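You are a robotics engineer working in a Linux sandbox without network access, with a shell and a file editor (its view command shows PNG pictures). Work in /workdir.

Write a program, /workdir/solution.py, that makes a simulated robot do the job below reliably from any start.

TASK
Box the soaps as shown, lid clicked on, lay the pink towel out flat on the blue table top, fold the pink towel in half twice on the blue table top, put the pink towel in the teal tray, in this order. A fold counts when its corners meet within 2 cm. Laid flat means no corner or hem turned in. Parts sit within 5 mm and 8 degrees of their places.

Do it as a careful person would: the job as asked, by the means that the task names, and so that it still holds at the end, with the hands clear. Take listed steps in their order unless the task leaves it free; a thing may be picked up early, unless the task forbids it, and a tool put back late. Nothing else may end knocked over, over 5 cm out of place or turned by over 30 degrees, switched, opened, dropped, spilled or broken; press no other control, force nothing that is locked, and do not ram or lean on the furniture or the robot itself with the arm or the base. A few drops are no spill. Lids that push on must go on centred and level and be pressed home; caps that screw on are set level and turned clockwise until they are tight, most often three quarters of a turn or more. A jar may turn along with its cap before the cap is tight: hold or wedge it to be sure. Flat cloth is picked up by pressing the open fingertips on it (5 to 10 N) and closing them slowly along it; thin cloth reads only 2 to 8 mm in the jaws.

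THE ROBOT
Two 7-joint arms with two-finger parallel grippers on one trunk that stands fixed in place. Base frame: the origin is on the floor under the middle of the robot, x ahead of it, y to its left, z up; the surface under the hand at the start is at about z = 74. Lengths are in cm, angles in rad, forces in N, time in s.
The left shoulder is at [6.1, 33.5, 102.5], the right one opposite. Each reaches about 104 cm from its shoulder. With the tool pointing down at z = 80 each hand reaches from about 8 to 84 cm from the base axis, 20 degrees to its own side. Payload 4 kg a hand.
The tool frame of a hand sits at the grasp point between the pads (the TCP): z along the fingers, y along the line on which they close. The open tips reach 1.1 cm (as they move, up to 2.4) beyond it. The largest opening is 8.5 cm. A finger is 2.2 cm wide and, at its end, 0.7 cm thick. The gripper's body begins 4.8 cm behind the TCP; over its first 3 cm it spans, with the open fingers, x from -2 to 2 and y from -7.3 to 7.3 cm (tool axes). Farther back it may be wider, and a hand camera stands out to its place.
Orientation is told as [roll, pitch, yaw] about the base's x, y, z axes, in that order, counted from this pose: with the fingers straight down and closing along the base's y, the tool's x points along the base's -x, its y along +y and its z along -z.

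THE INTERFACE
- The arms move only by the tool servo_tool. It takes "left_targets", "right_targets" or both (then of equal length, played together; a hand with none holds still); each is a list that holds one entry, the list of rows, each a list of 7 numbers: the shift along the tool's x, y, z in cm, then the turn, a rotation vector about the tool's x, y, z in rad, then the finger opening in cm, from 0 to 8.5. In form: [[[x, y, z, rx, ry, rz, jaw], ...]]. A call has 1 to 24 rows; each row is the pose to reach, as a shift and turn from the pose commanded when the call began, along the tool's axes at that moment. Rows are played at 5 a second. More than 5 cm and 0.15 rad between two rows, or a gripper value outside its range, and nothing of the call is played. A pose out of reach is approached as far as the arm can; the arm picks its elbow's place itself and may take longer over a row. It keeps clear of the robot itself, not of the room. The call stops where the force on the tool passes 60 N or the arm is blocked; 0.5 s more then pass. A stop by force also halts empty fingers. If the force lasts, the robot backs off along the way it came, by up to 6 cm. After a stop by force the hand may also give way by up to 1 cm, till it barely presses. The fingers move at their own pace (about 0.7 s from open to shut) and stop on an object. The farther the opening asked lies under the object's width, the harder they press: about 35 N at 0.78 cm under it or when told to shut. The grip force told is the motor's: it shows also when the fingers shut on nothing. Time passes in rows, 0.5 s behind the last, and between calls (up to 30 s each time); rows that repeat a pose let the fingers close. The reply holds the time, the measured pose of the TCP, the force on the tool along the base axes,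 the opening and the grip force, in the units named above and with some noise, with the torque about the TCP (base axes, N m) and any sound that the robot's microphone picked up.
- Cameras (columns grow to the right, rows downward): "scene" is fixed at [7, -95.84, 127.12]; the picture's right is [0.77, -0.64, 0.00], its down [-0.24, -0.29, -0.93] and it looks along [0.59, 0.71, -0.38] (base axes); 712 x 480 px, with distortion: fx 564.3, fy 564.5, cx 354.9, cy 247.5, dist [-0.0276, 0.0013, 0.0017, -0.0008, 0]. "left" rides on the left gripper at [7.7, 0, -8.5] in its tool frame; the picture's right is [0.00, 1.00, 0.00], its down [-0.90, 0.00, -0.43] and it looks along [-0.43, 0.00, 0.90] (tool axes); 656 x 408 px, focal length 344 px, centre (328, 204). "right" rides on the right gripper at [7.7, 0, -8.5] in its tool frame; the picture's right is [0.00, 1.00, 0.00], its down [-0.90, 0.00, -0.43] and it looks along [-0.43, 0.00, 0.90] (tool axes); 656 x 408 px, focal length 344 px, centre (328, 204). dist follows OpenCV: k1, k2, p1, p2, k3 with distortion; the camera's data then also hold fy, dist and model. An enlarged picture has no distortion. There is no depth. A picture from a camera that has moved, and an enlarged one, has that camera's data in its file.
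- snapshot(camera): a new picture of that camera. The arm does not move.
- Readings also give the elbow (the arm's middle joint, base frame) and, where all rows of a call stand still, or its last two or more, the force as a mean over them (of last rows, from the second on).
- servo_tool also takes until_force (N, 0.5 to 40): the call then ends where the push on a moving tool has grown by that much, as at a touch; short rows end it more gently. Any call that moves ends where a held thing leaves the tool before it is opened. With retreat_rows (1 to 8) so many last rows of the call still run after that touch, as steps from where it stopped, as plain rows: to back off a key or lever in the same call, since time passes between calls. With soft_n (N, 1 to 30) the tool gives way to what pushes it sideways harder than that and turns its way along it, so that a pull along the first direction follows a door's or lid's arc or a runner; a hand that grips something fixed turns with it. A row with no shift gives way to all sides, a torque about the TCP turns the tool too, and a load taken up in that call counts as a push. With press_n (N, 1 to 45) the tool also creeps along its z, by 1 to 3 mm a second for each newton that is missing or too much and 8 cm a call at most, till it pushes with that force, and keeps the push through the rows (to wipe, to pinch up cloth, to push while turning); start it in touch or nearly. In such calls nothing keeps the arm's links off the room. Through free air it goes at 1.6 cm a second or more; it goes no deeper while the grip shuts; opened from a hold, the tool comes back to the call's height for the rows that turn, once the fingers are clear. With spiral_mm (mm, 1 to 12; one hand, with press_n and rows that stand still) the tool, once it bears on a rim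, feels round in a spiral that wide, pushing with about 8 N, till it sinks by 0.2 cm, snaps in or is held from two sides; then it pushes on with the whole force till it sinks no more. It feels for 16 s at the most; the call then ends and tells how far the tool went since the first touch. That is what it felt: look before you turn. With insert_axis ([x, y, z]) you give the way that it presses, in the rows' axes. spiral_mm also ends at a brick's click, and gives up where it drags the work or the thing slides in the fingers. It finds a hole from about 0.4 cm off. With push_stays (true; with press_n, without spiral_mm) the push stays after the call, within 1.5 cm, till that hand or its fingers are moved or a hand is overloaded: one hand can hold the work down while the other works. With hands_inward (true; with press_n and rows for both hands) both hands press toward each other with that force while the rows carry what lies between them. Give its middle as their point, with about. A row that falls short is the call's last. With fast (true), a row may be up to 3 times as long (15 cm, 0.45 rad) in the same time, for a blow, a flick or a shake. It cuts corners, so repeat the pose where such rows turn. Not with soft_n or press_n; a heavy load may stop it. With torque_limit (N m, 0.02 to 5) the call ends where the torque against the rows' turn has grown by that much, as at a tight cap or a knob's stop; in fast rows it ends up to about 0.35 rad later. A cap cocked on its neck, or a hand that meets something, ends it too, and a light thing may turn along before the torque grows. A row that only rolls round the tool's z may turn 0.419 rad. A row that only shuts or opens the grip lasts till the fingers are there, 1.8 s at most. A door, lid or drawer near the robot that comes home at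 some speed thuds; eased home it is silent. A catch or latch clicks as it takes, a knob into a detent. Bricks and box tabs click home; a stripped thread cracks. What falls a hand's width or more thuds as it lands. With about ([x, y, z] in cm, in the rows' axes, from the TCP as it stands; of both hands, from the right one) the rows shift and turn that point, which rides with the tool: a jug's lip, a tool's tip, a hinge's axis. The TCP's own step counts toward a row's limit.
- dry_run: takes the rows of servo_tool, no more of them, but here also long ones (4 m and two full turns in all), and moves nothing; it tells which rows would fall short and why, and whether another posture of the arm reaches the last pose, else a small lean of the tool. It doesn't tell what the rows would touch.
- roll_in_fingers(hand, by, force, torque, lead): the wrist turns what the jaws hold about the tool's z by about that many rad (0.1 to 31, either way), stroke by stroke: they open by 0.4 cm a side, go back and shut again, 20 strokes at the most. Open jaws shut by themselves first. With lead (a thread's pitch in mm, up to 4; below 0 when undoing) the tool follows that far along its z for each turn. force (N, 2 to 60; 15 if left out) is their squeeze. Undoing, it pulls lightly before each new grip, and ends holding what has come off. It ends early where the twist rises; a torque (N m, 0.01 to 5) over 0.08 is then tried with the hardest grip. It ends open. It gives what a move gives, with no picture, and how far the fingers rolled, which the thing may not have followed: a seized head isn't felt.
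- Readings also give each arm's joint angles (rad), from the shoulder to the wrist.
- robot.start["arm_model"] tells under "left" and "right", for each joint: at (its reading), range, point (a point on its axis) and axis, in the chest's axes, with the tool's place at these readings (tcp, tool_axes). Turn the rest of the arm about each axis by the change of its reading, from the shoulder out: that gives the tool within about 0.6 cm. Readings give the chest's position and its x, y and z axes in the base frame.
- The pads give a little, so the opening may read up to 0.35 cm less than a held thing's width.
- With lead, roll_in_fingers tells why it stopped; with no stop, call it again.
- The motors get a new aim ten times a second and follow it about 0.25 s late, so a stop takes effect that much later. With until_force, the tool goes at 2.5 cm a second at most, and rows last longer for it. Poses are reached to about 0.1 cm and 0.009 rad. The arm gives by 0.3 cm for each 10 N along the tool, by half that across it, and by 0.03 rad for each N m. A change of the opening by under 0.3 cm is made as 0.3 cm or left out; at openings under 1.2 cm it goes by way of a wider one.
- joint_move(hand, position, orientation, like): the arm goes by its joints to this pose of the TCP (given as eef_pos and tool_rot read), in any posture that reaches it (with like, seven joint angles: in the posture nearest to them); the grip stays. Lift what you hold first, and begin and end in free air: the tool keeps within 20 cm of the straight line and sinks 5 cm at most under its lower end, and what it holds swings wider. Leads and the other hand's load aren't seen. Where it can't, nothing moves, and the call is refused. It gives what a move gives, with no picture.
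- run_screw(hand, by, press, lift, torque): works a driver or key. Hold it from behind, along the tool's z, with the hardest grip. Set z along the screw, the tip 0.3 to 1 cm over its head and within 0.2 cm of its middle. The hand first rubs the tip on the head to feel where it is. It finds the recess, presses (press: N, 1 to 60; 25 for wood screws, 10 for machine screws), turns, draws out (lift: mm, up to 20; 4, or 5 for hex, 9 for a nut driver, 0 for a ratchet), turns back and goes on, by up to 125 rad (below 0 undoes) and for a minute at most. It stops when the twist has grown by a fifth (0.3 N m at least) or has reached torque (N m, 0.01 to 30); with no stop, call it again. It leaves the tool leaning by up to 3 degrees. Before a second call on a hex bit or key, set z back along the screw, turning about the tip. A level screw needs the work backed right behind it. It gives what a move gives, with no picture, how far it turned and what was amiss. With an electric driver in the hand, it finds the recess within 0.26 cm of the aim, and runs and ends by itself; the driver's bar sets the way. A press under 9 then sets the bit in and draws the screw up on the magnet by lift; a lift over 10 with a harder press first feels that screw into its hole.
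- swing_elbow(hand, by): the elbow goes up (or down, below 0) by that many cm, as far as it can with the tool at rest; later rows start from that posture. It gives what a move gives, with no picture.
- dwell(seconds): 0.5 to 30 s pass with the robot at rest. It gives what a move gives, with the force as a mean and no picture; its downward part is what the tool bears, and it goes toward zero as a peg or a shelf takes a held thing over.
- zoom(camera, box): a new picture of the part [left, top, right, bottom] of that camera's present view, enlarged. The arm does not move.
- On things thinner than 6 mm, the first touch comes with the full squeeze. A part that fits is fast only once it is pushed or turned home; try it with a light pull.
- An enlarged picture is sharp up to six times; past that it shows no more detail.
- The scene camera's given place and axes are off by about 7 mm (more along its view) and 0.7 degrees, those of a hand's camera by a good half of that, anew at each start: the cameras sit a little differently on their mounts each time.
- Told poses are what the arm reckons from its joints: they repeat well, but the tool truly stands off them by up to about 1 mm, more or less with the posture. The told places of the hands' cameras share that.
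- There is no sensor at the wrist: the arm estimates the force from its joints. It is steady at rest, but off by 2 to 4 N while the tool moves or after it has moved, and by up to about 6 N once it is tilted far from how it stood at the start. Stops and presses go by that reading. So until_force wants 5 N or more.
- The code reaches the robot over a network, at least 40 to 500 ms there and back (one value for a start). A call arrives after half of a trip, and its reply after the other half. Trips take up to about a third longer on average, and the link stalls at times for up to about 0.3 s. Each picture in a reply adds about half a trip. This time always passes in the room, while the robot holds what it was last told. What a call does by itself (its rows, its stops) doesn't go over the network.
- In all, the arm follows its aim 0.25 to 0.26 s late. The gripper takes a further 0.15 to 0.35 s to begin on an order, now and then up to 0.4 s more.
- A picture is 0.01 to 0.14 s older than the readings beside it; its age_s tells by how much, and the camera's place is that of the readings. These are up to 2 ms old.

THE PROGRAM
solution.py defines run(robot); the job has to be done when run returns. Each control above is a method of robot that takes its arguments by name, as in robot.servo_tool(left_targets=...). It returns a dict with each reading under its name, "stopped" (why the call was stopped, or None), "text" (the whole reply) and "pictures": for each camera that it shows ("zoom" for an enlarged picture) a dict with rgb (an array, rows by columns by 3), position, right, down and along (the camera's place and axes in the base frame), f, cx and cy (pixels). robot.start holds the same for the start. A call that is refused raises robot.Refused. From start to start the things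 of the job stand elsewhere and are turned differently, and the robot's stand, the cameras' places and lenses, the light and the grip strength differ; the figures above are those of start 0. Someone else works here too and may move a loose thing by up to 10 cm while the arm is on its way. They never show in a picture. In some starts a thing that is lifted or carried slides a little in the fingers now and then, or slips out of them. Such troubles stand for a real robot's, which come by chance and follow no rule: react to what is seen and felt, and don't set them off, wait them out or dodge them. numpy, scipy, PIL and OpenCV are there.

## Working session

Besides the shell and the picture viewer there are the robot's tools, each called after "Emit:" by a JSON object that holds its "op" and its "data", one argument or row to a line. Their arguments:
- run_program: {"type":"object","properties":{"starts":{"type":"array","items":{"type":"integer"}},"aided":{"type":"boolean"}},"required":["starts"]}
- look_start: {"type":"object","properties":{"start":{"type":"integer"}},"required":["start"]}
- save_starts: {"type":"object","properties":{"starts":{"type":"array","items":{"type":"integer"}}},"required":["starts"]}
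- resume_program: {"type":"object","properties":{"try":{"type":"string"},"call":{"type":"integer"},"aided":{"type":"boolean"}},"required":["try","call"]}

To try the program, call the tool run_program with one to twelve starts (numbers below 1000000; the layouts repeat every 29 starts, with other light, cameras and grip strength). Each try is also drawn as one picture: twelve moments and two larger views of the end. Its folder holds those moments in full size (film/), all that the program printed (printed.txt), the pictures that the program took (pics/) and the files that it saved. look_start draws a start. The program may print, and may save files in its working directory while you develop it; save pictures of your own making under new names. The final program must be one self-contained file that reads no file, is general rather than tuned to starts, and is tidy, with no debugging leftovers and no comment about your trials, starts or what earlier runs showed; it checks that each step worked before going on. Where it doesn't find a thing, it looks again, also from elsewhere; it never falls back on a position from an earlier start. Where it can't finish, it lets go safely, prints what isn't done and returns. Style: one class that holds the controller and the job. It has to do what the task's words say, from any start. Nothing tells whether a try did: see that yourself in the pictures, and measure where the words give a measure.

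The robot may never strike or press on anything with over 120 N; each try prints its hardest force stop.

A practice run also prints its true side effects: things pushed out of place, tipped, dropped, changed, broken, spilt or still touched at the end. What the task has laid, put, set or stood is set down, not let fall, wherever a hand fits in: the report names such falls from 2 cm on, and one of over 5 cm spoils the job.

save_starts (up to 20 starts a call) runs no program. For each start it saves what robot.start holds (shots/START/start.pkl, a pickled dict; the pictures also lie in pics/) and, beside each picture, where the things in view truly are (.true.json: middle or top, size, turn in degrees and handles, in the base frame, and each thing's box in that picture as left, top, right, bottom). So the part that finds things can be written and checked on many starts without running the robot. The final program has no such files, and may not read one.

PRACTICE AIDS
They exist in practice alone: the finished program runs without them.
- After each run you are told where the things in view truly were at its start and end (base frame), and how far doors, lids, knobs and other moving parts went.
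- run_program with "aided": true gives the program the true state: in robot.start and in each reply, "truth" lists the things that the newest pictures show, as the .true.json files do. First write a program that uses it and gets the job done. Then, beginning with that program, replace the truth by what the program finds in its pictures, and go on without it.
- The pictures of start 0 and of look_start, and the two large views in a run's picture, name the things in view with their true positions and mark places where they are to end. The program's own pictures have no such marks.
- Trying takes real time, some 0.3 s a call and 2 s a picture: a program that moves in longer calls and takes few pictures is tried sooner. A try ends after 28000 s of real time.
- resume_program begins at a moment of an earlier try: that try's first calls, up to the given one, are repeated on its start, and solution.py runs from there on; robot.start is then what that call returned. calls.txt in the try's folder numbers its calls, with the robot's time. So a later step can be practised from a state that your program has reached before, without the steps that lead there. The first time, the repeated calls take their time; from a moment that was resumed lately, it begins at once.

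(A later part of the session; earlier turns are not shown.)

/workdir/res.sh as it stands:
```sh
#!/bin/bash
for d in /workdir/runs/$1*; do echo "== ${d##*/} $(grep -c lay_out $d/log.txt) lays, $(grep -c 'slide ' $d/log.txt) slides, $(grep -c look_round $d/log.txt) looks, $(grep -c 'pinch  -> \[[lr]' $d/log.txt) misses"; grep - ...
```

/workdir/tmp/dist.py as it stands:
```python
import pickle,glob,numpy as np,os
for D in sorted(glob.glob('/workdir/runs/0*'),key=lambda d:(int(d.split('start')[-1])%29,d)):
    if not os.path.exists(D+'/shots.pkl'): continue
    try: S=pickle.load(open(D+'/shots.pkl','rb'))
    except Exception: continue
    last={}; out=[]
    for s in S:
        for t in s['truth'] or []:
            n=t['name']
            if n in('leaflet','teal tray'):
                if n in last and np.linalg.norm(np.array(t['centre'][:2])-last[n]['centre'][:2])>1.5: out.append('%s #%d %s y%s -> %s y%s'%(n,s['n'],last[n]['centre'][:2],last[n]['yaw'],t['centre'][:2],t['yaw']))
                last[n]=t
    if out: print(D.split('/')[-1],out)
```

Emit:
{"op": "run_program", "data": {
  "starts": [87,88,89,90,91,92,93,94,96,97,98,101],
  "aided": true
}}

```text
start 87: the program ran to its end; ended at 1288 s after 641 calls; force stops 0; side effects: none; picture: runs/058_start87/film.png
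truly, at the start (base frame, cm): soap dish middle [67.8, 25.9, 75.1], turned -103.0 degrees; drain grid middle [50.3, 19.4, 75.4], turned -13.0 degrees; green soap middle [47.5, 38.4, 75.2], turned 36.0 degrees; green soap middle [67.4, 51.5, 75.2], turned 69.0 degrees; soap dish lid middle [88.0, 28.2, 75.4], turned -82.0 degrees; pink towel middle [65.4, 0.3, 76.0], its own corners [[75.4, 0.8, 74.3], [66.3, -9.4, 74.3], [63.8, -14.6, 76.1], [66.5, 12.7, 75.1]], 32% lying open; blue table top top [74.2, 2.0, 74.0], turned -90.0 degrees; towel tray top [58.8, -32.3, 74.4], turned -78.0 degrees; teal tray middle [58.8, -32.3, 75.7], turned -78.0 degrees; leaflet middle [89.3, -7.9, 87.3], turned -85.0 degrees
truly, at the end (base frame, cm): soap dish middle [56.2, 35.7, 75.1], turned -180.0 degrees; soap dish lid middle [56.2, 35.7, 76.6], turned -180.0 degrees; pink towel middle [57.3, -31.8, 75.8], its own corners [[48.5, -25.6, 76.0], [48.6, -25.3, 75.4], [48.9, -24.9, 74.7], [49.3, -25.3, 76.7]], 24% lying open; blue table top top [74.2, 2.0, 74.0], turned -90.0 degrees; towel tray top [58.8, -32.3, 74.4], turned -78.0 degrees; teal tray middle [58.8, -32.3, 75.7], turned -78.0 degrees

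start 88: the program ran to its end; ended at 955 s after 448 calls; force stops 0; side effects: none; picture: runs/058_start88/film.png
truly, at the start (base frame, cm): soap dish middle [56.1, 25.8, 75.1], turned -96.0 degrees; drain grid middle [42.2, 26.0, 75.4], turned -92.0 degrees; green soap middle [53.3, 43.9, 75.2], turned 16.0 degrees; green soap middle [38.7, 14.7, 75.2], turned -88.0 degrees; soap dish lid middle [82.7, 34.6, 75.4], turned -15.0 degrees; pink towel middle [54.7, -5.5, 76.1], its own corners [[64.4, -7.6, 74.3], [53.4, -15.1, 74.3], [51.0, -19.2, 76.3], [58.3, 4.1, 75.9]], 31% lying open; blue table top top [69.2, -3.0, 74.0], turned -90.0 degrees; towel tray top [56.4, -33.2, 74.4], turned -73.0 degrees; teal tray middle [56.4, -33.2, 75.7], turned -73.0 degrees; leaflet middle [80.6, 6.1, 87.3], turned -96.0 degrees
truly, at the end (base frame, cm): soap dish middle [51.3, 35.8, 75.1], turned 0.0 degrees; soap dish lid middle [51.3, 35.8, 76.6], turned 0.0 degrees; pink towel middle [55.8, -33.0, 75.9], its own corners [[46.1, -27.4, 75.9], [46.2, -28.0, 75.4], [46.4, -27.5, 74.7], [46.3, -27.8, 76.5]], 25% lying open; blue table top top [69.2, -3.0, 74.0], turned -90.0 degrees; towel tray top [56.4, -33.2, 74.4], turned -73.0 degrees; teal tray middle [56.4, -33.2, 75.7], turned -73.0 degrees

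start 89: the program ran to its end; ended at 830 s after 412 calls; force stops 0; side effects: none; picture: runs/058_start89/film.png
truly, at the start (base frame, cm): soap dish middle [45.6, 23.1, 75.1], turned 164.0 degrees; drain grid middle [48.5, 53.4, 75.4], turned 160.0 degrees; green soap middle [42.5, 37.0, 75.2], turned 148.0 degrees; green soap middle [72.8, 21.1, 75.2], turned -159.0 degrees; soap dish lid middle [64.9, 33.4, 75.4], turned 123.0 degrees; pink towel middle [56.8, 1.5, 76.0], its own corners [[64.8, 7.8, 75.7], [63.7, -6.0, 74.3], [64.3, -11.9, 74.3], [49.7, 12.5, 75.6]], 33% lying open; blue table top top [64.2, 2.0, 74.0], turned -90.0 degrees; towel tray top [51.9, -36.7, 74.4], turned -105.0 degrees; leaflet middle [81.7, -10.1, 87.3], turned -83.0 degrees; teal tray middle [51.9, -36.7, 75.7], turned -105.0 degrees
truly, at the end (base frame, cm): soap dish middle [46.4, 35.7, 75.1], turned 180.0 degrees; soap dish lid middle [46.4, 35.7, 76.6], turned 180.0 degrees; pink towel middle [51.3, -36.4, 75.5], its own corners [[44.6, -26.9, 75.9], [44.6, -27.4, 75.3], [45.1, -27.7, 74.7], [45.8, -27.3, 76.5]], 26% lying open; blue table top top [64.2, 2.0, 74.0], turned -90.0 degrees; towel tray top [51.8, -36.7, 74.4], turned -105.0 degrees; teal tray middle [51.8, -36.7, 75.7], turned -105.0 degrees

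start 90: the program ran to its end; ended at 905 s after 412 calls; force stops 0; side effects: none; picture: runs/058_start90/film.png
truly, at the start (base frame, cm): soap dish middle [58.4, 34.1, 75.1], turned -172.0 degrees; drain grid middle [43.0, 15.1, 75.4], turned -10.0 degrees; green soap middle [39.2, 32.8, 75.2], turned 73.0 degrees; green soap middle [57.3, 7.3, 75.2], turned 68.0 degrees; soap dish lid middle [62.9, 20.8, 75.4], turned -5.0 degrees; pink towel middle [50.4, -8.6, 76.0], its own corners [[60.0, -7.3, 74.4], [51.8, -18.3, 74.3], [49.4, -22.9, 76.1], [50.3, 3.7, 74.5]], 29% lying open; blue table top top [69.2, -8.0, 74.0], turned -90.0 degrees; towel tray top [58.1, -39.5, 74.4], turned -99.0 degrees; teal tray middle [58.1, -39.5, 75.7], turned -99.0 degrees
truly, at the end (base frame, cm): soap dish middle [58.6, 34.1, 75.1], turned -172.0 degrees; soap dish lid middle [58.6, 34.1, 76.6], turned 8.0 degrees; pink towel middle [57.3, -38.9, 75.6], its own corners [[49.8, -30.3, 75.8], [50.4, -29.8, 75.4], [50.9, -30.1, 74.7], [51.2, -30.4, 76.4]], 26% lying open; blue table top top [69.2, -8.0, 74.0], turned -90.0 degrees; towel tray top [57.9, -39.4, 74.4], turned -98.0 degrees; teal tray middle [57.9, -39.4, 75.7], turned -98.0 degrees

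start 91: the program ran to its end; ended at 1473 s after 669 calls; force stops 0; side effects: none; picture: runs/058_start91/film.png
truly, at the start (base frame, cm): soap dish middle [58.4, 38.4, 75.1], turned 85.0 degrees; drain grid middle [48.0, 31.5, 75.4], turned -75.0 degrees; green soap middle [50.4, 18.0, 75.2], turned 6.0 degrees; green soap middle [42.3, 6.9, 75.2], turned -55.0 degrees; soap dish lid middle [78.7, 24.5, 75.4], turned -73.0 degrees; pink towel middle [49.7, -5.9, 76.0], its own corners [[57.9, 0.1, 74.5], [56.3, -13.8, 74.3], [58.8, -17.5, 74.8], [40.4, 3.6, 75.0]], 32% lying open; blue table top top [69.2, -3.0, 74.0], turned -90.0 degrees; towel tray top [53.1, -41.2, 74.4], turned -63.0 degrees
truly, at the end (base frame, cm): soap dish middle [58.7, 38.4, 75.1], turned 85.0 degrees; soap dish lid middle [58.7, 38.4, 76.6], turned 85.0 degrees; pink towel middle [52.7, -41.1, 75.6], its own corners [[42.9, -37.1, 76.8], [42.3, -37.6, 74.8], [42.3, -37.3, 75.3], [41.7, -38.8, 75.4]], 26% lying open; towel tray top [52.9, -41.3, 74.4], turned -63.0 degrees; teal tray middle [52.9, -41.3, 75.7], turned -63.0 degrees

start 92: the program ran to its end; ended at 1552 s after 744 calls; force stops 0; side effects: none; picture: runs/058_start92/film.png
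truly, at the start (base frame, cm): soap dish middle [69.3, 38.5, 75.1], turned -84.0 degrees; drain grid middle [53.7, 24.1, 75.4], turned -86.0 degrees; green soap middle [45.1, 32.1, 75.2], turned -138.0 degrees; green soap middle [63.8, 22.3, 75.2], turned -166.0 degrees; soap dish lid middle [81.0, 22.6, 75.4], turned 102.0 degrees; pink towel middle [58.2, -5.1, 76.1], its own corners [[67.8, -2.4, 74.3], [62.2, -14.2, 74.3], [61.4, -19.4, 74.5], [54.4, 6.9, 75.8]], 31% lying open; blue table top top [74.2, -3.0, 74.0], turned -90.0 degrees; towel tray top [67.6, -31.6, 74.4], turned -93.0 degrees; teal tray middle [67.6, -31.6, 75.7], turned -93.0 degrees
truly, at the end (base frame, cm): soap dish middle [69.5, 38.5, 75.1], turned -85.0 degrees; soap dish lid middle [69.5, 38.5, 76.6], turned 95.0 degrees; pink towel middle [67.0, -32.0, 75.6], its own corners [[59.4, -23.6, 75.8], [59.6, -23.7, 75.2], [59.9, -24.1, 74.7], [60.0, -23.8, 76.9]], 26% lying open; towel tray top [67.3, -31.5, 74.4], turned -92.0 degrees; teal tray middle [67.3, -31.5, 75.7], turned -92.0 degrees

start 93: the program ran to its end; ended at 1303 s after 579 calls; force stops 0; side effects: none; picture: runs/058_start93/film.png
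truly, at the start (base frame, cm): soap dish middle [57.6, 24.1, 75.1], turned -101.0 degrees; drain grid middle [45.4, 24.2, 75.4], turned -96.0 degrees; green soap middle [41.5, 36.2, 75.2], turned 97.0 degrees; green soap middle [38.6, 26.1, 75.2], turned 96.0 degrees; soap dish lid middle [71.3, 29.7, 75.4], turned -132.0 degrees; pink towel middle [57.8, -6.4, 76.2], its own corners [[67.4, -3.8, 74.5], [61.8, -15.5, 74.3], [61.1, -20.6, 74.5], [54.7, 5.4, 76.2]], 30% lying open; blue table top top [69.2, -3.0, 74.0], turned -90.0 degrees; towel tray top [54.0, -41.7, 74.4], turned -60.0 degrees
truly, at the end (base frame, cm): soap dish middle [51.3, 35.8, 75.1], turned 0.0 degrees; soap dish lid middle [51.3, 35.8, 76.6], turned 0.0 degrees; pink towel middle [53.2, -41.6, 75.6], its own corners [[43.3, -38.6, 77.1], [42.6, -38.8, 74.7], [42.4, -39.0, 75.4], [42.2, -39.6, 75.9]], 26% lying open; towel tray top [54.0, -41.7, 74.4], turned -60.0 degrees; teal tray middle [54.0, -41.7, 75.7], turned -60.0 degrees

start 94: the program ran to its end; ended at 1567 s after 740 calls; force stops 0; side effects: none; picture: runs/058_start94/film.png
truly, at the start (base frame, cm): soap dish middle [58.5, 30.8, 75.1], turned -96.0 degrees; drain grid middle [48.9, 22.8, 75.4], turned -98.0 degrees; green soap middle [40.9, 37.2, 75.2], turned 11.0 degrees; green soap middle [39.8, 9.8, 75.2], turned -95.0 degrees; soap dish lid middle [81.4, 30.8, 75.4], turned -63.0 degrees; pink towel middle [53.1, -2.7, 76.0], its own corners [[62.4, -0.2, 74.4], [57.2, -12.0, 74.3], [58.2, -15.5, 75.3], [49.7, 8.7, 75.0]], 28% lying open; blue table top top [69.2, 2.0, 74.0], turned -90.0 degrees; towel tray top [50.3, -30.6, 74.4], turned -83.0 degrees; teal tray middle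 [50.3, -30.6, 75.7], turned -83.0 degrees; leaflet middle [85.2, -2.2, 87.3], turned -80.0 degrees
truly, at the end (base frame, cm): soap dish middle [51.4, 36.5, 75.1], turned 180.0 degrees; soap dish lid middle [51.4, 36.5, 76.6], turned 0.0 degrees; pink towel middle [63.6, 8.0, 75.0], its own corners [[63.2, 26.7, 75.6], [64.2, -10.6, 75.9], [65.3, -11.0, 76.4], [64.1, 26.4, 77.0]], 36% lying open; blue table top top [69.2, 2.0, 74.0], turned -90.0 degrees; towel tray top [50.3, -30.6, 74.4], turned -83.0 degrees; teal tray middle [50.3, -30.6, 75.7], turned -83.0 degrees
Stopped: the towel's corners do not stay together
Not done: fold the towel in half twice; put the towel in the tray

start 96: the program ran to its end; ended at 1573 s after 708 calls; force stops 0; side effects: none; picture: runs/058_start96/film.png
truly, at the start (base frame, cm): soap dish middle [39.7, 35.8, 75.1], turned 21.0 degrees; drain grid middle [44.3, 48.7, 75.4], turned 164.0 degrees; green soap middle [52.1, 15.9, 75.2], turned -117.0 degrees; green soap middle [37.4, 24.8, 75.2], turned -71.0 degrees; soap dish lid middle [58.7, 29.7, 75.4], turned 82.0 degrees; pink towel middle [44.4, -2.0, 76.0], its own corners [[54.1, -3.6, 74.3], [43.9, -11.8, 74.3], [41.9, -16.2, 74.5], [46.7, 8.7, 75.7]], 30% lying open; blue table top top [64.2, 2.0, 74.0], turned -90.0 degrees; towel tray top [53.7, -32.5, 74.4], turned -73.0 degrees; teal tray middle [53.7, -32.5, 75.7], turned -73.0 degrees; leaflet middle [81.4, -6.3, 87.3], turned -88.0 degrees
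truly, at the end (base frame, cm): soap dish middle [39.7, 35.7, 75.1], turned 20.0 degrees; soap dish lid middle [39.7, 35.7, 76.6], turned 20.0 degrees; pink towel middle [53.2, -32.3, 75.6], its own corners [[42.7, -27.8, 75.8], [43.0, -28.0, 75.3], [43.3, -28.1, 74.7], [43.5, -27.3, 76.5]], 26% lying open; blue table top top [64.2, 2.0, 74.0], turned -90.0 degrees; towel tray top [53.7, -32.5, 74.4], turned -73.0 degrees; teal tray middle [53.7, -32.5, 75.7], turned -73.0 degrees

start 97: the program ran to its end; ended at 1237 s after 529 calls; force stops 0; side effects: none; picture: runs/058_start97/film.png
truly, at the start (base frame, cm): soap dish middle [49.9, 9.6, 75.1], turned 175.0 degrees; drain grid middle [43.2, 29.6, 75.4], turned 52.0 degrees; green soap middle [38.1, 41.1, 75.2], turned -5.0 degrees; green soap middle [33.9, 12.2, 75.2], turned -77.0 degrees; soap dish lid middle [68.5, 29.1, 75.4], turned -77.0 degrees; pink towel middle [54.6, -10.9, 76.0], its own corners [[64.3, -8.3, 74.3], [58.9, -20.2, 74.3], [60.9, -23.4, 75.3], [47.5, 0.6, 75.6]], 31% lying open; blue table top top [64.2, -8.0, 74.0], turned -90.0 degrees; towel tray top [50.7, -44.8, 74.4], turned -93.0 degrees; teal tray middle [50.7, -44.8, 75.7], turned -93.0 degrees; leaflet middle [80.3, -9.8, 87.3], turned -90.0 degrees
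truly, at the end (base frame, cm): soap dish middle [46.3, 35.8, 75.1], turned 179.0 degrees; soap dish lid middle [46.3, 35.8, 76.6], turned 0.0 degrees; pink towel middle [49.9, -44.6, 75.5], its own corners [[43.8, -36.1, 77.0], [42.4, -36.9, 74.7], [42.2, -36.6, 75.2], [41.8, -36.0, 75.6]], 27% lying open; blue table top top [64.2, -8.0, 74.0], turned -90.0 degrees; towel tray top [50.5, -44.8, 74.4], turned -93.0 degrees; teal tray middle [50.5, -44.8, 75.7], turned -93.0 degrees

start 98: the program ran to its end; ended at 1839 s after 765 calls; force stops 0; side effects: none; picture: runs/058_start98/film.png
truly, at the start (base frame, cm): soap dish middle [60.9, 15.8, 75.1], turned -97.0 degrees; drain grid middle [46.0, 26.1, 75.4], turned 18.0 degrees; green soap middle [45.5, 39.0, 75.2], turned 147.0 degrees; green soap middle [43.2, -2.3, 75.2], turned 178.0 degrees; soap dish lid middle [74.9, 26.3, 75.4], turned -100.0 degrees; pink towel middle [54.2, -11.9, 76.1], its own corners [[63.7, -10.1, 75.6], [55.9, -21.5, 74.3], [53.7, -26.7, 76.0], [53.6, 0.3, 75.0]], 29% lying open; blue table top top [69.2, -8.0, 74.0], turned -90.0 degrees; towel tray top [60.9, -46.4, 74.4], turned -91.0 degrees; teal tray middle [60.9, -46.4, 75.7], turned -91.0 degrees; leaflet middle [88.5, -9.9, 87.3], turned -83.0 degrees
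truly, at the end (base frame, cm): soap dish middle [51.3, 35.7, 75.1], turned 0.0 degrees; soap dish lid middle [51.3, 35.7, 76.6], turned -180.0 degrees; pink towel middle [60.8, 5.4, 74.9], its own corners [[64.2, -12.3, 76.0], [59.5, 24.1, 74.9], [43.4, 15.8, 74.3], [64.3, -12.0, 75.4]], 52% lying open; blue table top top [69.2, -8.0, 74.0], turned -90.0 degrees; towel tray top [60.9, -46.4, 74.4], turned -91.0 degrees; teal tray middle [60.9, -46.4, 75.7], turned -91.0 degrees
Stopped: the towel's corners do not stay together
Not done: fold the towel in half twice; put the towel in the tray

start 101: the program ran to its end; ended at 1307 s after 584 calls; force stops 0; side effects: none; picture: runs/058_start101/film.png
truly, at the start (base frame, cm): soap dish middle [56.3, 9.5, 75.1], turned -4.0 degrees; drain grid middle [61.5, 23.7, 75.4], turned -128.0 degrees; green soap middle [43.5, 27.2, 75.2], turned -32.0 degrees; green soap middle [48.8, -5.3, 75.2], turned 148.0 degrees; soap dish lid middle [77.7, 17.8, 75.4], turned -94.0 degrees; pink towel middle [57.8, -16.5, 76.1], its own corners [[66.7, -13.1, 74.3], [61.8, -25.7, 74.3], [61.2, -31.3, 74.3], [54.6, -4.7, 74.9]], 30% lying open; blue table top top [74.2, -13.0, 74.0], turned -90.0 degrees; towel tray top [58.6, -43.1, 74.4], turned -95.0 degrees; teal tray middle [58.6, -43.1, 75.7], turned -95.0 degrees
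truly, at the end (base frame, cm): soap dish middle [56.4, 35.7, 75.1], turned 0.0 degrees; soap dish lid middle [56.4, 35.7, 76.6], turned 0.0 degrees; pink towel middle [57.7, -42.3, 75.8], its own corners [[50.1, -34.1, 76.0], [50.2, -34.4, 75.4], [50.9, -34.0, 74.7], [50.4, -34.0, 76.9]], 25% lying open; blue table top top [74.2, -13.0, 74.0], turned -90.0 degrees; towel tray top [58.0, -42.9, 74.4], turned -95.0 degrees; teal tray middle [58.0, -42.9, 75.7], turned -95.0 degrees
```

```bash
cd /workdir; W=150 ./res.sh 058 '^FORCED\|^  #.*pinch' | sed 's/ z \[.*//; /area/d; s/ l \[[^]]*\]//; s/ r \[[^]]*\]//; s/ crept.*//'; python3 tmp/dist.py | grep ^058;  grep -h "   ! " runs/058*/log.txt | sed 's/#[0-9]* //; s/[0-9.]\+/N/g' | cut -c1-130 | sort | uniq -c | sort -rn
```

```text
== 058_start101 5 lays, 1 slides, 0 looks, 1 misses
FLAT open 1.00 top 74.70 t 428
HALF True gaps [0.8,0.4] est [1.0,0.9] L,R [[-0.4,-0.7],[0.2,-0.4]]
FORCED quarter True
QUARTER False gap 1.52 est [1.4] o/u/l [[-0.1,-1.4],[0.8,-1.0],[0.5,0.0]]
  #275 557s pinch  -> [] w0.86 w8.50
  #290 601s pinch  -> [] w0.72 w0.72
FLAT open 1.00 top 75.30 t 784
HALF True gaps [1.3,0.6] est [1.5,0.7] L,R [[-0.4,-1.2],[0.5,-0.3]]
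QUARTER False gap 2.01 est [1.9] o/u/l [[0.5,-1.3],[1.8,-0.9],[0.4,-0.4]]
  #424 910s pinch  -> [] w0.61 w8.53
  #440 961s pinch  -> [right] w4.00 w4.00
  #447 986s pinch  -> [] w0.61 w0.43
FLAT open 1.00 top 74.90 t 1105
HALF True gaps [1.4,1.0] est [1.4,1.0] L,R [[-0.3,-1.4],[0.9,-0.4]]
QUARTER True gap 1.28 est [1.5] o/u/l [[0.0,-1.1],[0.8,-1.0],[0.4,-0.8]]
FINAL True gap 0.81 est [0.6] o/u/l [[0.5,-0.0],[0.8,-0.2],[0.7,-0.5]]
END 07:30:03 1307.20 1530 steps 4
== 058_start87 5 lays, 1 slides, 3 looks, 0 misses
FLAT open 1.00 top 74.80 t 448
HALF True gaps [1.3,0.9] est [1.6,1.0] L,R [[0.6,-1.2],[0.9,0.1]]
QUARTER True gap 1.96 est [1.3] o/u/l [[-0.7,-0.6],[0.4,-1.9],[-0.2,-1.0]]
FORCED tray True
FINAL False gap 2.02 est [1.1] o/u/l [[-1.0,0.2],[0.1,-1.5],[-0.1,-0.8]]
FLAT open 1.00 top 74.70 t 1090
HALF True gaps [0.9,0.9] est [1.1,1.2] L,R [[0.1,-0.9],[0.9,0.2]]
QUARTER True gap 1.42 est [1.6] o/u/l [[-0.9,-1.1],[0.2,-1.2],[-0.2,-0.7]]
FINAL True gap 0.85 est [1.1] o/u/l [[-0.3,-0.5],[0.5,-0.6],[0.4,-0.3]]
END 07:28:42 1288.40 1451 steps 4
== 058_start88 3 lays, 1 slides, 1 looks, 0 misses
FLAT open 1.00 top 74.80 t 377
HALF True gaps [1.2,1.0] est [1.5,1.1] L,R [[0.1,-1.2],[0.9,-0.5]]
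FORCED quarter False
QUARTER False gap 1.77 est [1.7] o/u/l [[-0.1,-1.0],[1.3,-1.2],[0.5,-0.9]]
  #254 501s pinch  -> [] w0.77 w8.52
  #269 543s pinch  -> [] w0.20 w0.71
FLAT open 0.99 top 74.70 t 730
HALF True gaps [1.3,0.5] est [1.5,0.8] L,R [[-0.6,-1.1],[0.5,0.0]]
QUARTER True gap 1.10 est [1.2] o/u/l [[0.1,-1.1],[0.3,-0.2],[-0.0,-0.5]]
FINAL True gap 0.61 est [0.4] o/u/l [[0.2,-0.3],[0.3,0.2],[0.3,-0.4]]
END 07:22:41 954.50 1121 steps 4
== 058_start89 3 lays, 0 slides, 0 looks, 0 misses
FLAT open 1.00 top 74.90 t 284
HALF True gaps [1.4,0.5] est [1.6,0.5] L,R [[-0.4,-1.3],[-0.0,-0.5]]
FORCED quarter False
QUARTER False gap 1.65 est [1.7] o/u/l [[-0.2,-0.7],[1.4,-0.2],[0.4,0.0]]
  #216 404s pinch  -> [] w0.44 w8.47
  #230 445s pinch  -> [] w8.51 w0.80
FLAT open 1.00 top 74.60 t 631
HALF True gaps [0.4,0.3] est [1.3,0.4] L,R [[-0.3,-0.2],[0.0,-0.3]]
QUARTER True gap 1.51 est [1.4] o/u/l [[-0.8,-0.1],[0.7,0.1],[0.3,0.1]]
FINAL True gap 1.26 est [1.1] o/u/l [[-0.6,0.6],[0.7,0.6],[0.6,0.2]]
END 07:21:06 829.70 992 steps 4
== 058_start90 5 lays, 0 slides, 1 looks, 0 misses
FLAT open 1.00 top 74.60 t 434
FORCED half True
HALF False gaps [0.9,0.7] est [1.2] L,R [[-0.1,-0.9],[0.7,0.2]]
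  #243 504s pinch  -> [] w0.77 w0.83
FLAT open 1.00 top 74.80 t 697
HALF True gaps [0.7,0.4] est [0.8,0.5] L,R [[0.1,-0.7],[0.1,-0.4]]
QUARTER True gap 1.36 est [1.3] o/u/l [[-0.1,-1.0],[1.1,-0.8],[0.3,-0.1]]
FINAL True gap 1.40 est [1.2] o/u/l [[-0.3,-0.3],[1.1,-0.4],[0.5,0.2]]
END 07:20:53 905.00 1014 steps 4
== 058_start91 7 lays, 1 slides, 0 looks, 1 misses
FLAT open 1.00 top 74.80 t 280
HALF True gaps [1.4,0.2] est [1.7,0.4] L,R [[-0.3,-1.4],[0.2,-0.0]]
QUARTER True gap 1.10 est [1.1] o/u/l [[-0.6,-0.4],[0.5,-0.4],[-0.1,-0.3]]
FORCED tray True
FINAL False gap 1.56 est [1.3] o/u/l [[-1.0,0.5],[0.4,0.0],[-0.1,-0.2]]
FLAT open 1.00 top 75.40 t 706
HALF True gaps [1.7,0.4] est [1.8,0.9] L,R [[-0.6,-1.6],[-0.2,-0.4]]
QUARTER True gap 1.30 est [1.2] o/u/l [[0.4,-0.7],[1.2,-0.5],[0.3,0.3]]
UNF shape
  #384 837s pinch  -> [] w0.47 w8.51
FLAT open 1.00 top 74.80 t 1272
HALF True gaps [1.2,0.4] est [1.4,0.6] L,R [[0.1,-1.2],[-0.3,0.2]]
QUARTER True gap 1.70 est [1.6] o/u/l [[-0.4,-0.5],[0.9,-1.0],[-0.3,0.2]]
FINAL True gap 2.08 est [1.9] o/u/l [[-0.8,0.2],[1.1,-0.8],[-0.1,0.3]]
END 07:33:24 1473.30 1735 steps 4
== 058_start92 7 lays, 1 slides, 2 looks, 1 misses
FLAT open 1.00 top 74.60 t 531
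HALF True gaps [1.0,0.2] est [1.0,0.3] L,R [[0.0,-1.0],[0.1,-0.2]]
FORCED quarter True
QUARTER False gap 1.22 est [1.2] o/u/l [[-0.5,-0.3],[0.7,-0.5],[0.1,-0.1]]
  #347 661s pinch  -> [] w0.64 w8.53
  #364 709s pinch  -> [right] w4.05 w4.00
  #372 726s pinch  -> [] w0.43 w0.43
FLAT open 1.00 top 75.30 t 837
HALF True gaps [1.1,0.3] est [1.3,0.5] L,R [[-0.9,-0.7],[-0.2,-0.2]]
QUARTER False gap 1.97 est [2.1] o/u/l [[-0.9,-0.7],[0.9,0.1],[0.1,0.3]]
  #480 959s pinch  -> [] w1.32 w8.48
  #495 1006s pinch  -> [] w0.80 w0.64
FLAT open 1.00 top 74.80 t 1336
HALF True gaps [1.1,0.5] est [1.3,0.4] L,R [[-0.5,-1.0],[-0.5,-0.0]]
QUARTER True gap 0.94 est [1.0] o/u/l [[-0.2,-0.2],[0.6,0.3],[0.1,0.5]]
FINAL True gap 0.71 est [0.5] o/u/l [[-0.1,0.3],[0.5,0.5],[0.3,0.4]]
END 07:35:31 1551.80 1890 steps 4
== 058_start93 5 lays, 0 slides, 0 looks, 1 misses
FLAT open 1.00 top 75.20 t 337
HALF True gaps [0.9,0.3] est [1.2,0.4] L,R [[-0.3,-0.9],[-0.1,0.3]]
FORCED quarter True
QUARTER False gap 1.58 est [1.6] o/u/l [[-0.3,-1.0],[1.0,-0.8],[-0.3,0.1]]
  #222 465s pinch  -> [] w0.84 w8.52
  #237 504s pinch  -> [] w0.43 w0.89
FLAT open 1.00 top 74.90 t 729
HALF True gaps [1.2,0.3] est [1.6,0.6] L,R [[-0.1,-1.2],[0.2,-0.2]]
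QUARTER False gap 1.58 est [1.8] o/u/l [[-0.7,-1.2],[0.8,-0.7],[-0.0,-0.1]]
  #394 860s pinch  -> [] w0.89 w8.47
  #409 905s pinch  -> [] w0.79 w0.41
FLAT open 1.00 top 74.70 t 1094
HALF True gaps [1.3,0.4] est [1.6,0.5] L,R [[-0.5,-1.2],[0.3,-0.3]]
QUARTER True gap 1.22 est [1.3] o/u/l [[-0.3,-1.0],[0.9,-0.8],[0.3,-0.2]]
FINAL True gap 1.49 est [1.3] o/u/l [[-0.7,-0.2],[0.7,-0.5],[0.3,-0.1]]
END 07:30:03 1303.20 1529 steps 4
== 058_start94 10 lays, 1 slides, 0 looks, 0 misses
FLAT open 1.00 top 75.20 t 350
FORCED half True
HALF False gaps [1.3,0.2] est [1.4] L,R [[-0.6,-1.1],[-0.1,-0.2]]
  #219 420s pinch  -> [] w0.40 w0.40
FLAT open 1.00 top 74.90 t 1126
HALF False gaps [1.6,0.3] est [2.1] L,R [[-0.0,-1.6],[0.2,-0.2]]
  #580 1200s pinch  -> [] w0.76 w0.68
FLAT open 1.00 top 74.80 t 1381
HALF True gaps [0.8,0.8] est [1.2,0.5] L,R [[-0.0,-0.8],[0.7,-0.4]]
QUARTER False gap 1.68 est [2.1] o/u/l [[-0.5,-1.3],[1.1,-0.8],[0.3,-0.4]]
  #719 1511s pinch  -> [] w1.04 w8.52
  #733 1547s pinch  -> [] w0.84 w0.84
END 07:36:05 1567.20 1924 steps 2
== 058_start96 10 lays, 0 slides, 0 looks, 0 misses
FLAT open 1.00 top 74.70 t 334
HALF True gaps [1.4,0.3] est [1.6,0.6] L,R [[-0.7,-1.2],[0.2,-0.2]]
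FORCED quarter True
QUARTER False gap 1.60 est [1.5] o/u/l [[-1.3,-0.2],[0.3,-0.3],[0.2,-0.3]]
  #216 468s pinch  -> [] w0.43 w8.52
FLAT open 1.00 top 74.80 t 1007
HALF True gaps [1.3,0.8] est [1.5,0.8] L,R [[-0.6,-1.2],[0.4,-0.7]]
QUARTER False gap 3.42 est [3.7] o/u/l [[-2.6,-0.9],[0.8,-0.5],[0.4,-0.4]]
  #525 1135s pinch  -> [] w0.76 w8.52
  #539 1174s pinch  -> [] w0.40 w0.60
FLAT open 1.00 top 74.90 t 1365
HALF True gaps [1.0,0.5] est [1.4,0.6] L,R [[-0.2,-1.0],[-0.4,-0.3]]
QUARTER True gap 0.98 est [0.9] o/u/l [[-0.3,-0.0],[0.6,0.4],[0.4,0.4]]
FINAL True gap 0.94 est [0.8] o/u/l [[-0.4,0.7],[0.5,0.5],[0.3,0.2]]
END 07:37:01 1573.00 1981 steps 4
== 058_start97 5 lays, 0 slides, 0 looks, 0 misses
FLAT open 1.00 top 75.20 t 317
HALF True gaps [1.2,0.4] est [1.4,0.4] L,R [[-0.5,-1.1],[-0.3,-0.2]]
FORCED quarter True
QUARTER False gap 1.17 est [0.9] o/u/l [[-0.0,-0.4],[1.0,0.2],[0.1,0.3]]
  #209 463s pinch  -> [] w0.48 w8.52
  #222 503s pinch  -> [] w8.52 w0.77
FLAT open 1.00 top 75.00 t 693
HALF True gaps [1.2,0.9] est [1.6,0.8] L,R [[-0.2,-1.2],[0.7,-0.5]]
QUARTER False gap 2.40 est [2.9] o/u/l [[1.3,-0.1],[2.3,-0.7],[0.5,-0.6]]
  #362 828s pinch  -> [] w0.88 w8.52
FLAT open 1.00 top 74.80 t 1012
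HALF True gaps [1.2,0.5] est [1.5,0.5] L,R [[-0.6,-1.0],[-0.1,-0.5]]
QUARTER True gap 1.43 est [1.5] o/u/l [[-0.4,-0.0],[1.0,0.3],[0.5,0.1]]
FINAL True gap 2.00 est [1.9] o/u/l [[-1.3,0.9],[0.7,0.9],[0.2,0.3]]
END 07:29:15 1237.10 1513 steps 4
== 058_start98 10 lays, 0 slides, 1 looks, 4 misses
FLAT open 1.00 top 74.70 t 465
FORCED half True
HALF False gaps [1.2,0.5] est [1.2] L,R [[-0.7,-1.0],[0.4,-0.3]]
  #249 546s pinch  -> [] w0.40 w0.64
FLAT open 1.00 top 74.90 t 744
HALF True gaps [1.3,1.0] est [1.4,0.7] L,R [[-0.7,-1.1],[0.7,-0.7]]
QUARTER False gap 2.00 est [2.1] o/u/l [[-0.8,-1.8],[1.0,-1.0],[0.4,-0.2]]
  #391 888s pinch  -> [] w0.45 w8.51
  #408 946s pinch  -> [left] w4.00 w4.00
  #418 978s pinch  -> [left] w4.00 w4.03
  #428 1006s pinch  -> [left] w4.00 w4.03
FLAT open 1.00 top 74.80 t 1598
HALF True gaps [1.3,0.3] est [1.3,0.5] L,R [[-0.6,-1.2],[0.3,-0.1]]
QUARTER False gap 2.02 est [1.8] o/u/l [[0.4,-1.8],[1.7,-1.1],[0.1,-0.3]]
  #733 1746s pinch  -> [] w0.83 w8.51
  #750 1799s pinch  -> [right] w4.00 w4.00
  #758 1818s pinch  -> [] w0.40 w0.83
END 07:39:55 1838.60 2121 steps 2
     12    ! {'heard': 'snap'}
      9    ! row N (right hand): the held thing left the tool; the comma
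      8    ! row N (left hand): the held thing left the tool; the comman
      4    ! row N (left hand): it sank and bears again, or is held from
      3    ! {'right hand out of reach, approached as far a': 'row N (row N: joint N at its end (N is at the shoulder); short by N cm and 
      3    ! {'right hand out of reach, approached as far a': "row N (row N: the arm would meet the robot's body; short by N cm and N rad)
      1    ! row N (right hand): the held thing left the tool; the comm
```

```bash
cd /workdir && wc -l src/*.py && cat mk.sh && cat src/k_job.py && cat src/j_tray.py
```

```text
   28 src/a_head.py
   46 src/b1_geom.py
  114 src/b2_shapes.py
  203 src/c_motion.py
  214 src/d_vision.py
   91 src/e_survey.py
  386 src/f_soap.py
  135 src/g_towel_eye.py
  241 src/h_towel.py
  118 src/i_fold.py
  113 src/j_tray.py
   47 src/k_job.py
 1736 total
#!/bin/bash
# mk.sh [dev files...]   (no args: final plain build)
cd /workdir
if [ -z "$1" ]; then cat src/*.py > solution.py; else cat src/*.py dev/proxy.py "$@" > solution.py; fi
python3 dev/lint.py && wc -l solution.py

    # ------------------------------------------------------------------ the job

    def work(self):
        try:
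            self.survey()
            self.stand_by("right")
            self.box_soaps()
            self.finish_towel()
        except (RuntimeError, self.robot.Refused) as trouble:
            print("Stopped:", trouble)
        try:
            self.clear_hands()
        except self.robot.Refused as trouble:
            print("The hands are not clear:", trouble)
        if self.steps_done < len(STEPS):
            print("Not done:", "; ".join(STEPS[self.steps_done:]))

    def finish_towel(self):
        """Does the towel's steps in their order, and begins again with the first where one has not come out."""
        for self.attempt in range(ATTEMPTS):
            self.steps_done = 1
            flat = self.spread_towel()
            self.steps_done = 2
            folded = self.fold_twice(flat)
            if folded is None:
                self.unfold()
                continue
            self.steps_done = 3
            if self.put_in_tray(folded):
                self.steps_done = 4
                return
        raise RuntimeError("the towel's corners do not stay together")

    def clear_hands(self):
        """Sets down what is still held and draws both hands back."""
        if self.held is not None:
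            self.put_aside()
        for hand in HANDS:
            if self.jaw[hand] == 0 and self.hold_cloth([hand]):
                self.trail(hand)
        for hand in HANDS:
            self.stand_by(hand)


def run(robot):
    SoapAndTowelJob(robot).work()

    # ------------------------------------------------------------------ into the tray

    def put_in_tray(self, corners):
        """Tells whether the folded towel has come to lie in the tray as it was."""
        self.find_tray()
        self.stand_by("right")
        corners = self.bring_to_edge(corners, length := np.linalg.norm(corners[1] - corners[0]))
        if corners is None or not self.take_folded(corners):
            self.release(["right"])
            return False
        self.lay_in_tray(corners, length)
        return self.lies_in_tray()

    def lies_in_tray(self):
        """Looks whether all of the towel is within the rim, with its corners together."""
        view, middle = self.find_tray(), self.tray.frame[:2, 3]
        towel = self.trace_towel([view], self.cells(middle - 25, middle + 25, TRAY_FLOOR + 1.5))
        if towel is None:
            return False
        self.cloth, way = towel.area, heading(self.tray_way())
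        if self.beyond_rim(towel.outline).max() > 0 or not 0.78 < len(towel.area) / np.prod(QUARTER) < 1.2:
            return False
        outwards = np.array([-way, leftward(way)])
        corner = outermost(towel.outline, outwards.sum(axis=0))
        return self.corners_meet(self.layer_corners("right", corner, outwards, TRAY_FLOOR + 2.6), "tray")

    def tray_way(self):
        """The bearing of the tray's length, away from the robot."""
        return nearest(yaw_of(self.tray.frame) + PI / 2, 0, PI)

    def swivel(self, middle, facing, goal):
        """Under the open fingertips, turns the end that faces this way toward the robot and slides the towel to the goal."""
        yaw = nearest(facing + PI / 2, self.easy_yaw("left", middle) + nearest(facing - PI, 0) / 2, PI)
        twist = nearest(PI - facing, 0)
        self.get_ready("left")
        self.travel("left", [*middle, 86], yaw, jaw=OPEN)
        self.go("left", dict(at=[*middle, TABLE + 4.4]), pace=2)
        force = self.bear_down(["left"], 5)
        height = self.position("left")[2]
        spot = [max(middle[0], self.table.near + 13) if abs(twist) > 0.5 else middle[0], goal[1], height]
        self.go("left", dict(at=spot), dict(yaw=yaw + twist / 2), dict(yaw=yaw + twist), dict(at=[*goal, height]),
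                pace=0.6, rows=2 + int(6 * abs(twist)), rest=1, press_n=force)
        self.go("left", dict(by=[0, 0, 1.5]), dict(by=[0, 0, 7]), pace=2)

    def bring_to_edge(self, corners, length):
        """Brings the folded towel's open end over the table's edge; gives its corners there, or None."""
        goal = np.array([self.table.near - OVERHANG + length / 2, -3.0])
        middle, facing = corners.mean(axis=0), bearing(corners[1] + corners[2] - corners[0] - corners[3])
        for _ in range(4):
            self.swivel(middle, facing, goal)
            corners = self.quadrangle(self.see_towel(TABLE + 1.6, 9)).corners
            facing = bearing(corners[0] + corners[1] - corners[2] - corners[3])
            middle = corners[2:].mean(axis=0)
            middle += heading(facing) * (length / 2 + (corners[3] - middle) @ heading(facing))
            if abs(middle[0] - goal[0]) < 0.7 and abs(middle[1] - goal[1]) < 3 and abs(nearest(facing - PI, 0)) < 0.12:
                return corners
        return None

    @staticmethod
    def scoop_pose(finger, yaw, jaw, lean):
        """The waypoint at which a hand that leans this way has its upper fingertip at this point."""
        axis = tool_axes(0, heading(yaw) * lean)[:, 2]
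        across = np.array([*heading(yaw) * math.cos(lean), math.sin(lean)])
        return dict(at=np.asarray(finger) - across * max(jaw, 1.6) / 2 - axis * tip_length(jaw), yaw=yaw - PI / 2,
                    lean=heading(yaw) * lean, jaw=jaw)

    def take_folded(self, corners):
        """Takes all layers of the overhanging end between the fingers and lifts them; tells whether they hang."""
        def pose(x, z, jaw, lean=0.9):
            return self.scoop_pose([self.table.near + x, corners[0, 1] - GRIP_INSET, TABLE + z], 0, jaw, lean)

        def beside_edge(jaw, z=3.0, lean=0.9):
            return pose(max(jaw, 1.6) * math.cos(lean) - 0.5, z, jaw, lean)

        self.stand_by("left")
        self.stand_by("right")
        self.go("right", pose(8, 22, OPEN, 0.3), pose(2, 10, OPEN))
        self.go("right", pose(1, 3.2, OPEN), pace=2, until_force=15)
        self.go("right", beside_edge(OPEN), pace=0.6, until_force=10)
        # The lower finger rises along the table's edge, so that it lifts the drooping layers and does not tuck them.
        self.go("right", beside_edge(3.0), rows=14, rest=1)
        # The layers keep their ends together only if they are clamped with about the bend that they are let go with.
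        lean = self.tray_lean() + 0.15
        self.go("right", beside_edge(2.8, 2.3, lean), rows=8, rest=1)
        for _ in range(3):
            if self.go("right", beside_edge(1.6, 1.8, lean), beside_edge(0, 1.8, lean), rows=4, rest=2):
                break
        return self.lead({"right": [pose(1, 5, 0, lean), pose(5, 11, 0, lean), pose(12, 16, 0, 0.5)]}, pace=1.5)

    def tray_lean(self):
        """How far the hand may lean in the tray before its wrist comes too near the shoulder."""
        return np.clip((self.tray.frame[0, 3] - 37.5) / WRIST, 0.25, 0.6)

    def lay_in_tray(self, corners, length):
        """Lowers the hanging towel into the tray, far end first, and draws the fingers out from it."""
        def pose(x, y, z, lean=self.tray_lean(), jaw=0.0):
            finger = carry(lying(self.tray.frame[:2, 3], self.tray_way(), TRAY_FLOOR), [x, y, z])
            return self.scoop_pose(finger, self.tray_way(), jaw, lean)

        aside = np.linalg.norm(corners[3] - corners[2]) / 2 - GRIP_INSET + 0.3
        end = OVERHANG + 1.7 - length / 2
        for _ in range(3):
            before = self.tray.frame
            self.lead({"right": [pose(4, aside, 19, 0.25)]}, pace=2)
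            if self.refit(self.without_towel(self.look("right")), self.tray) and np.linalg.norm((self.tray.frame - before)[:2, 3]) < 2:
                break
        self.lead({"right": [pose(7, -4, 19, 0.3), pose(7, -4, 16, 0.3)]}, pace=1.5)
        self.lead({"right": [pose(4.5, -1.5, 14, 0.4), pose(1, 1.2, 10.5)]}, pace=1.0)
        self.lead({"right": [pose(end + 1.5, aside - 0.7, 5), pose(end, aside, 2.4)]}, pace=1.0)
        self.go("right", pose(end, aside, 1.8), pace=0.3, until_force=8)
        self.go("right", *[pose(end, aside, 1.8, math.asin(1.4 / (jaw + 0.7)), jaw) for jaw in np.arange(2, 6.1, 0.5)], rows=2, rest=2)
        self.go("right", dict(by=[0, 0, 2]), dict(by=[0, 0, 9]), pace=1.5)
```

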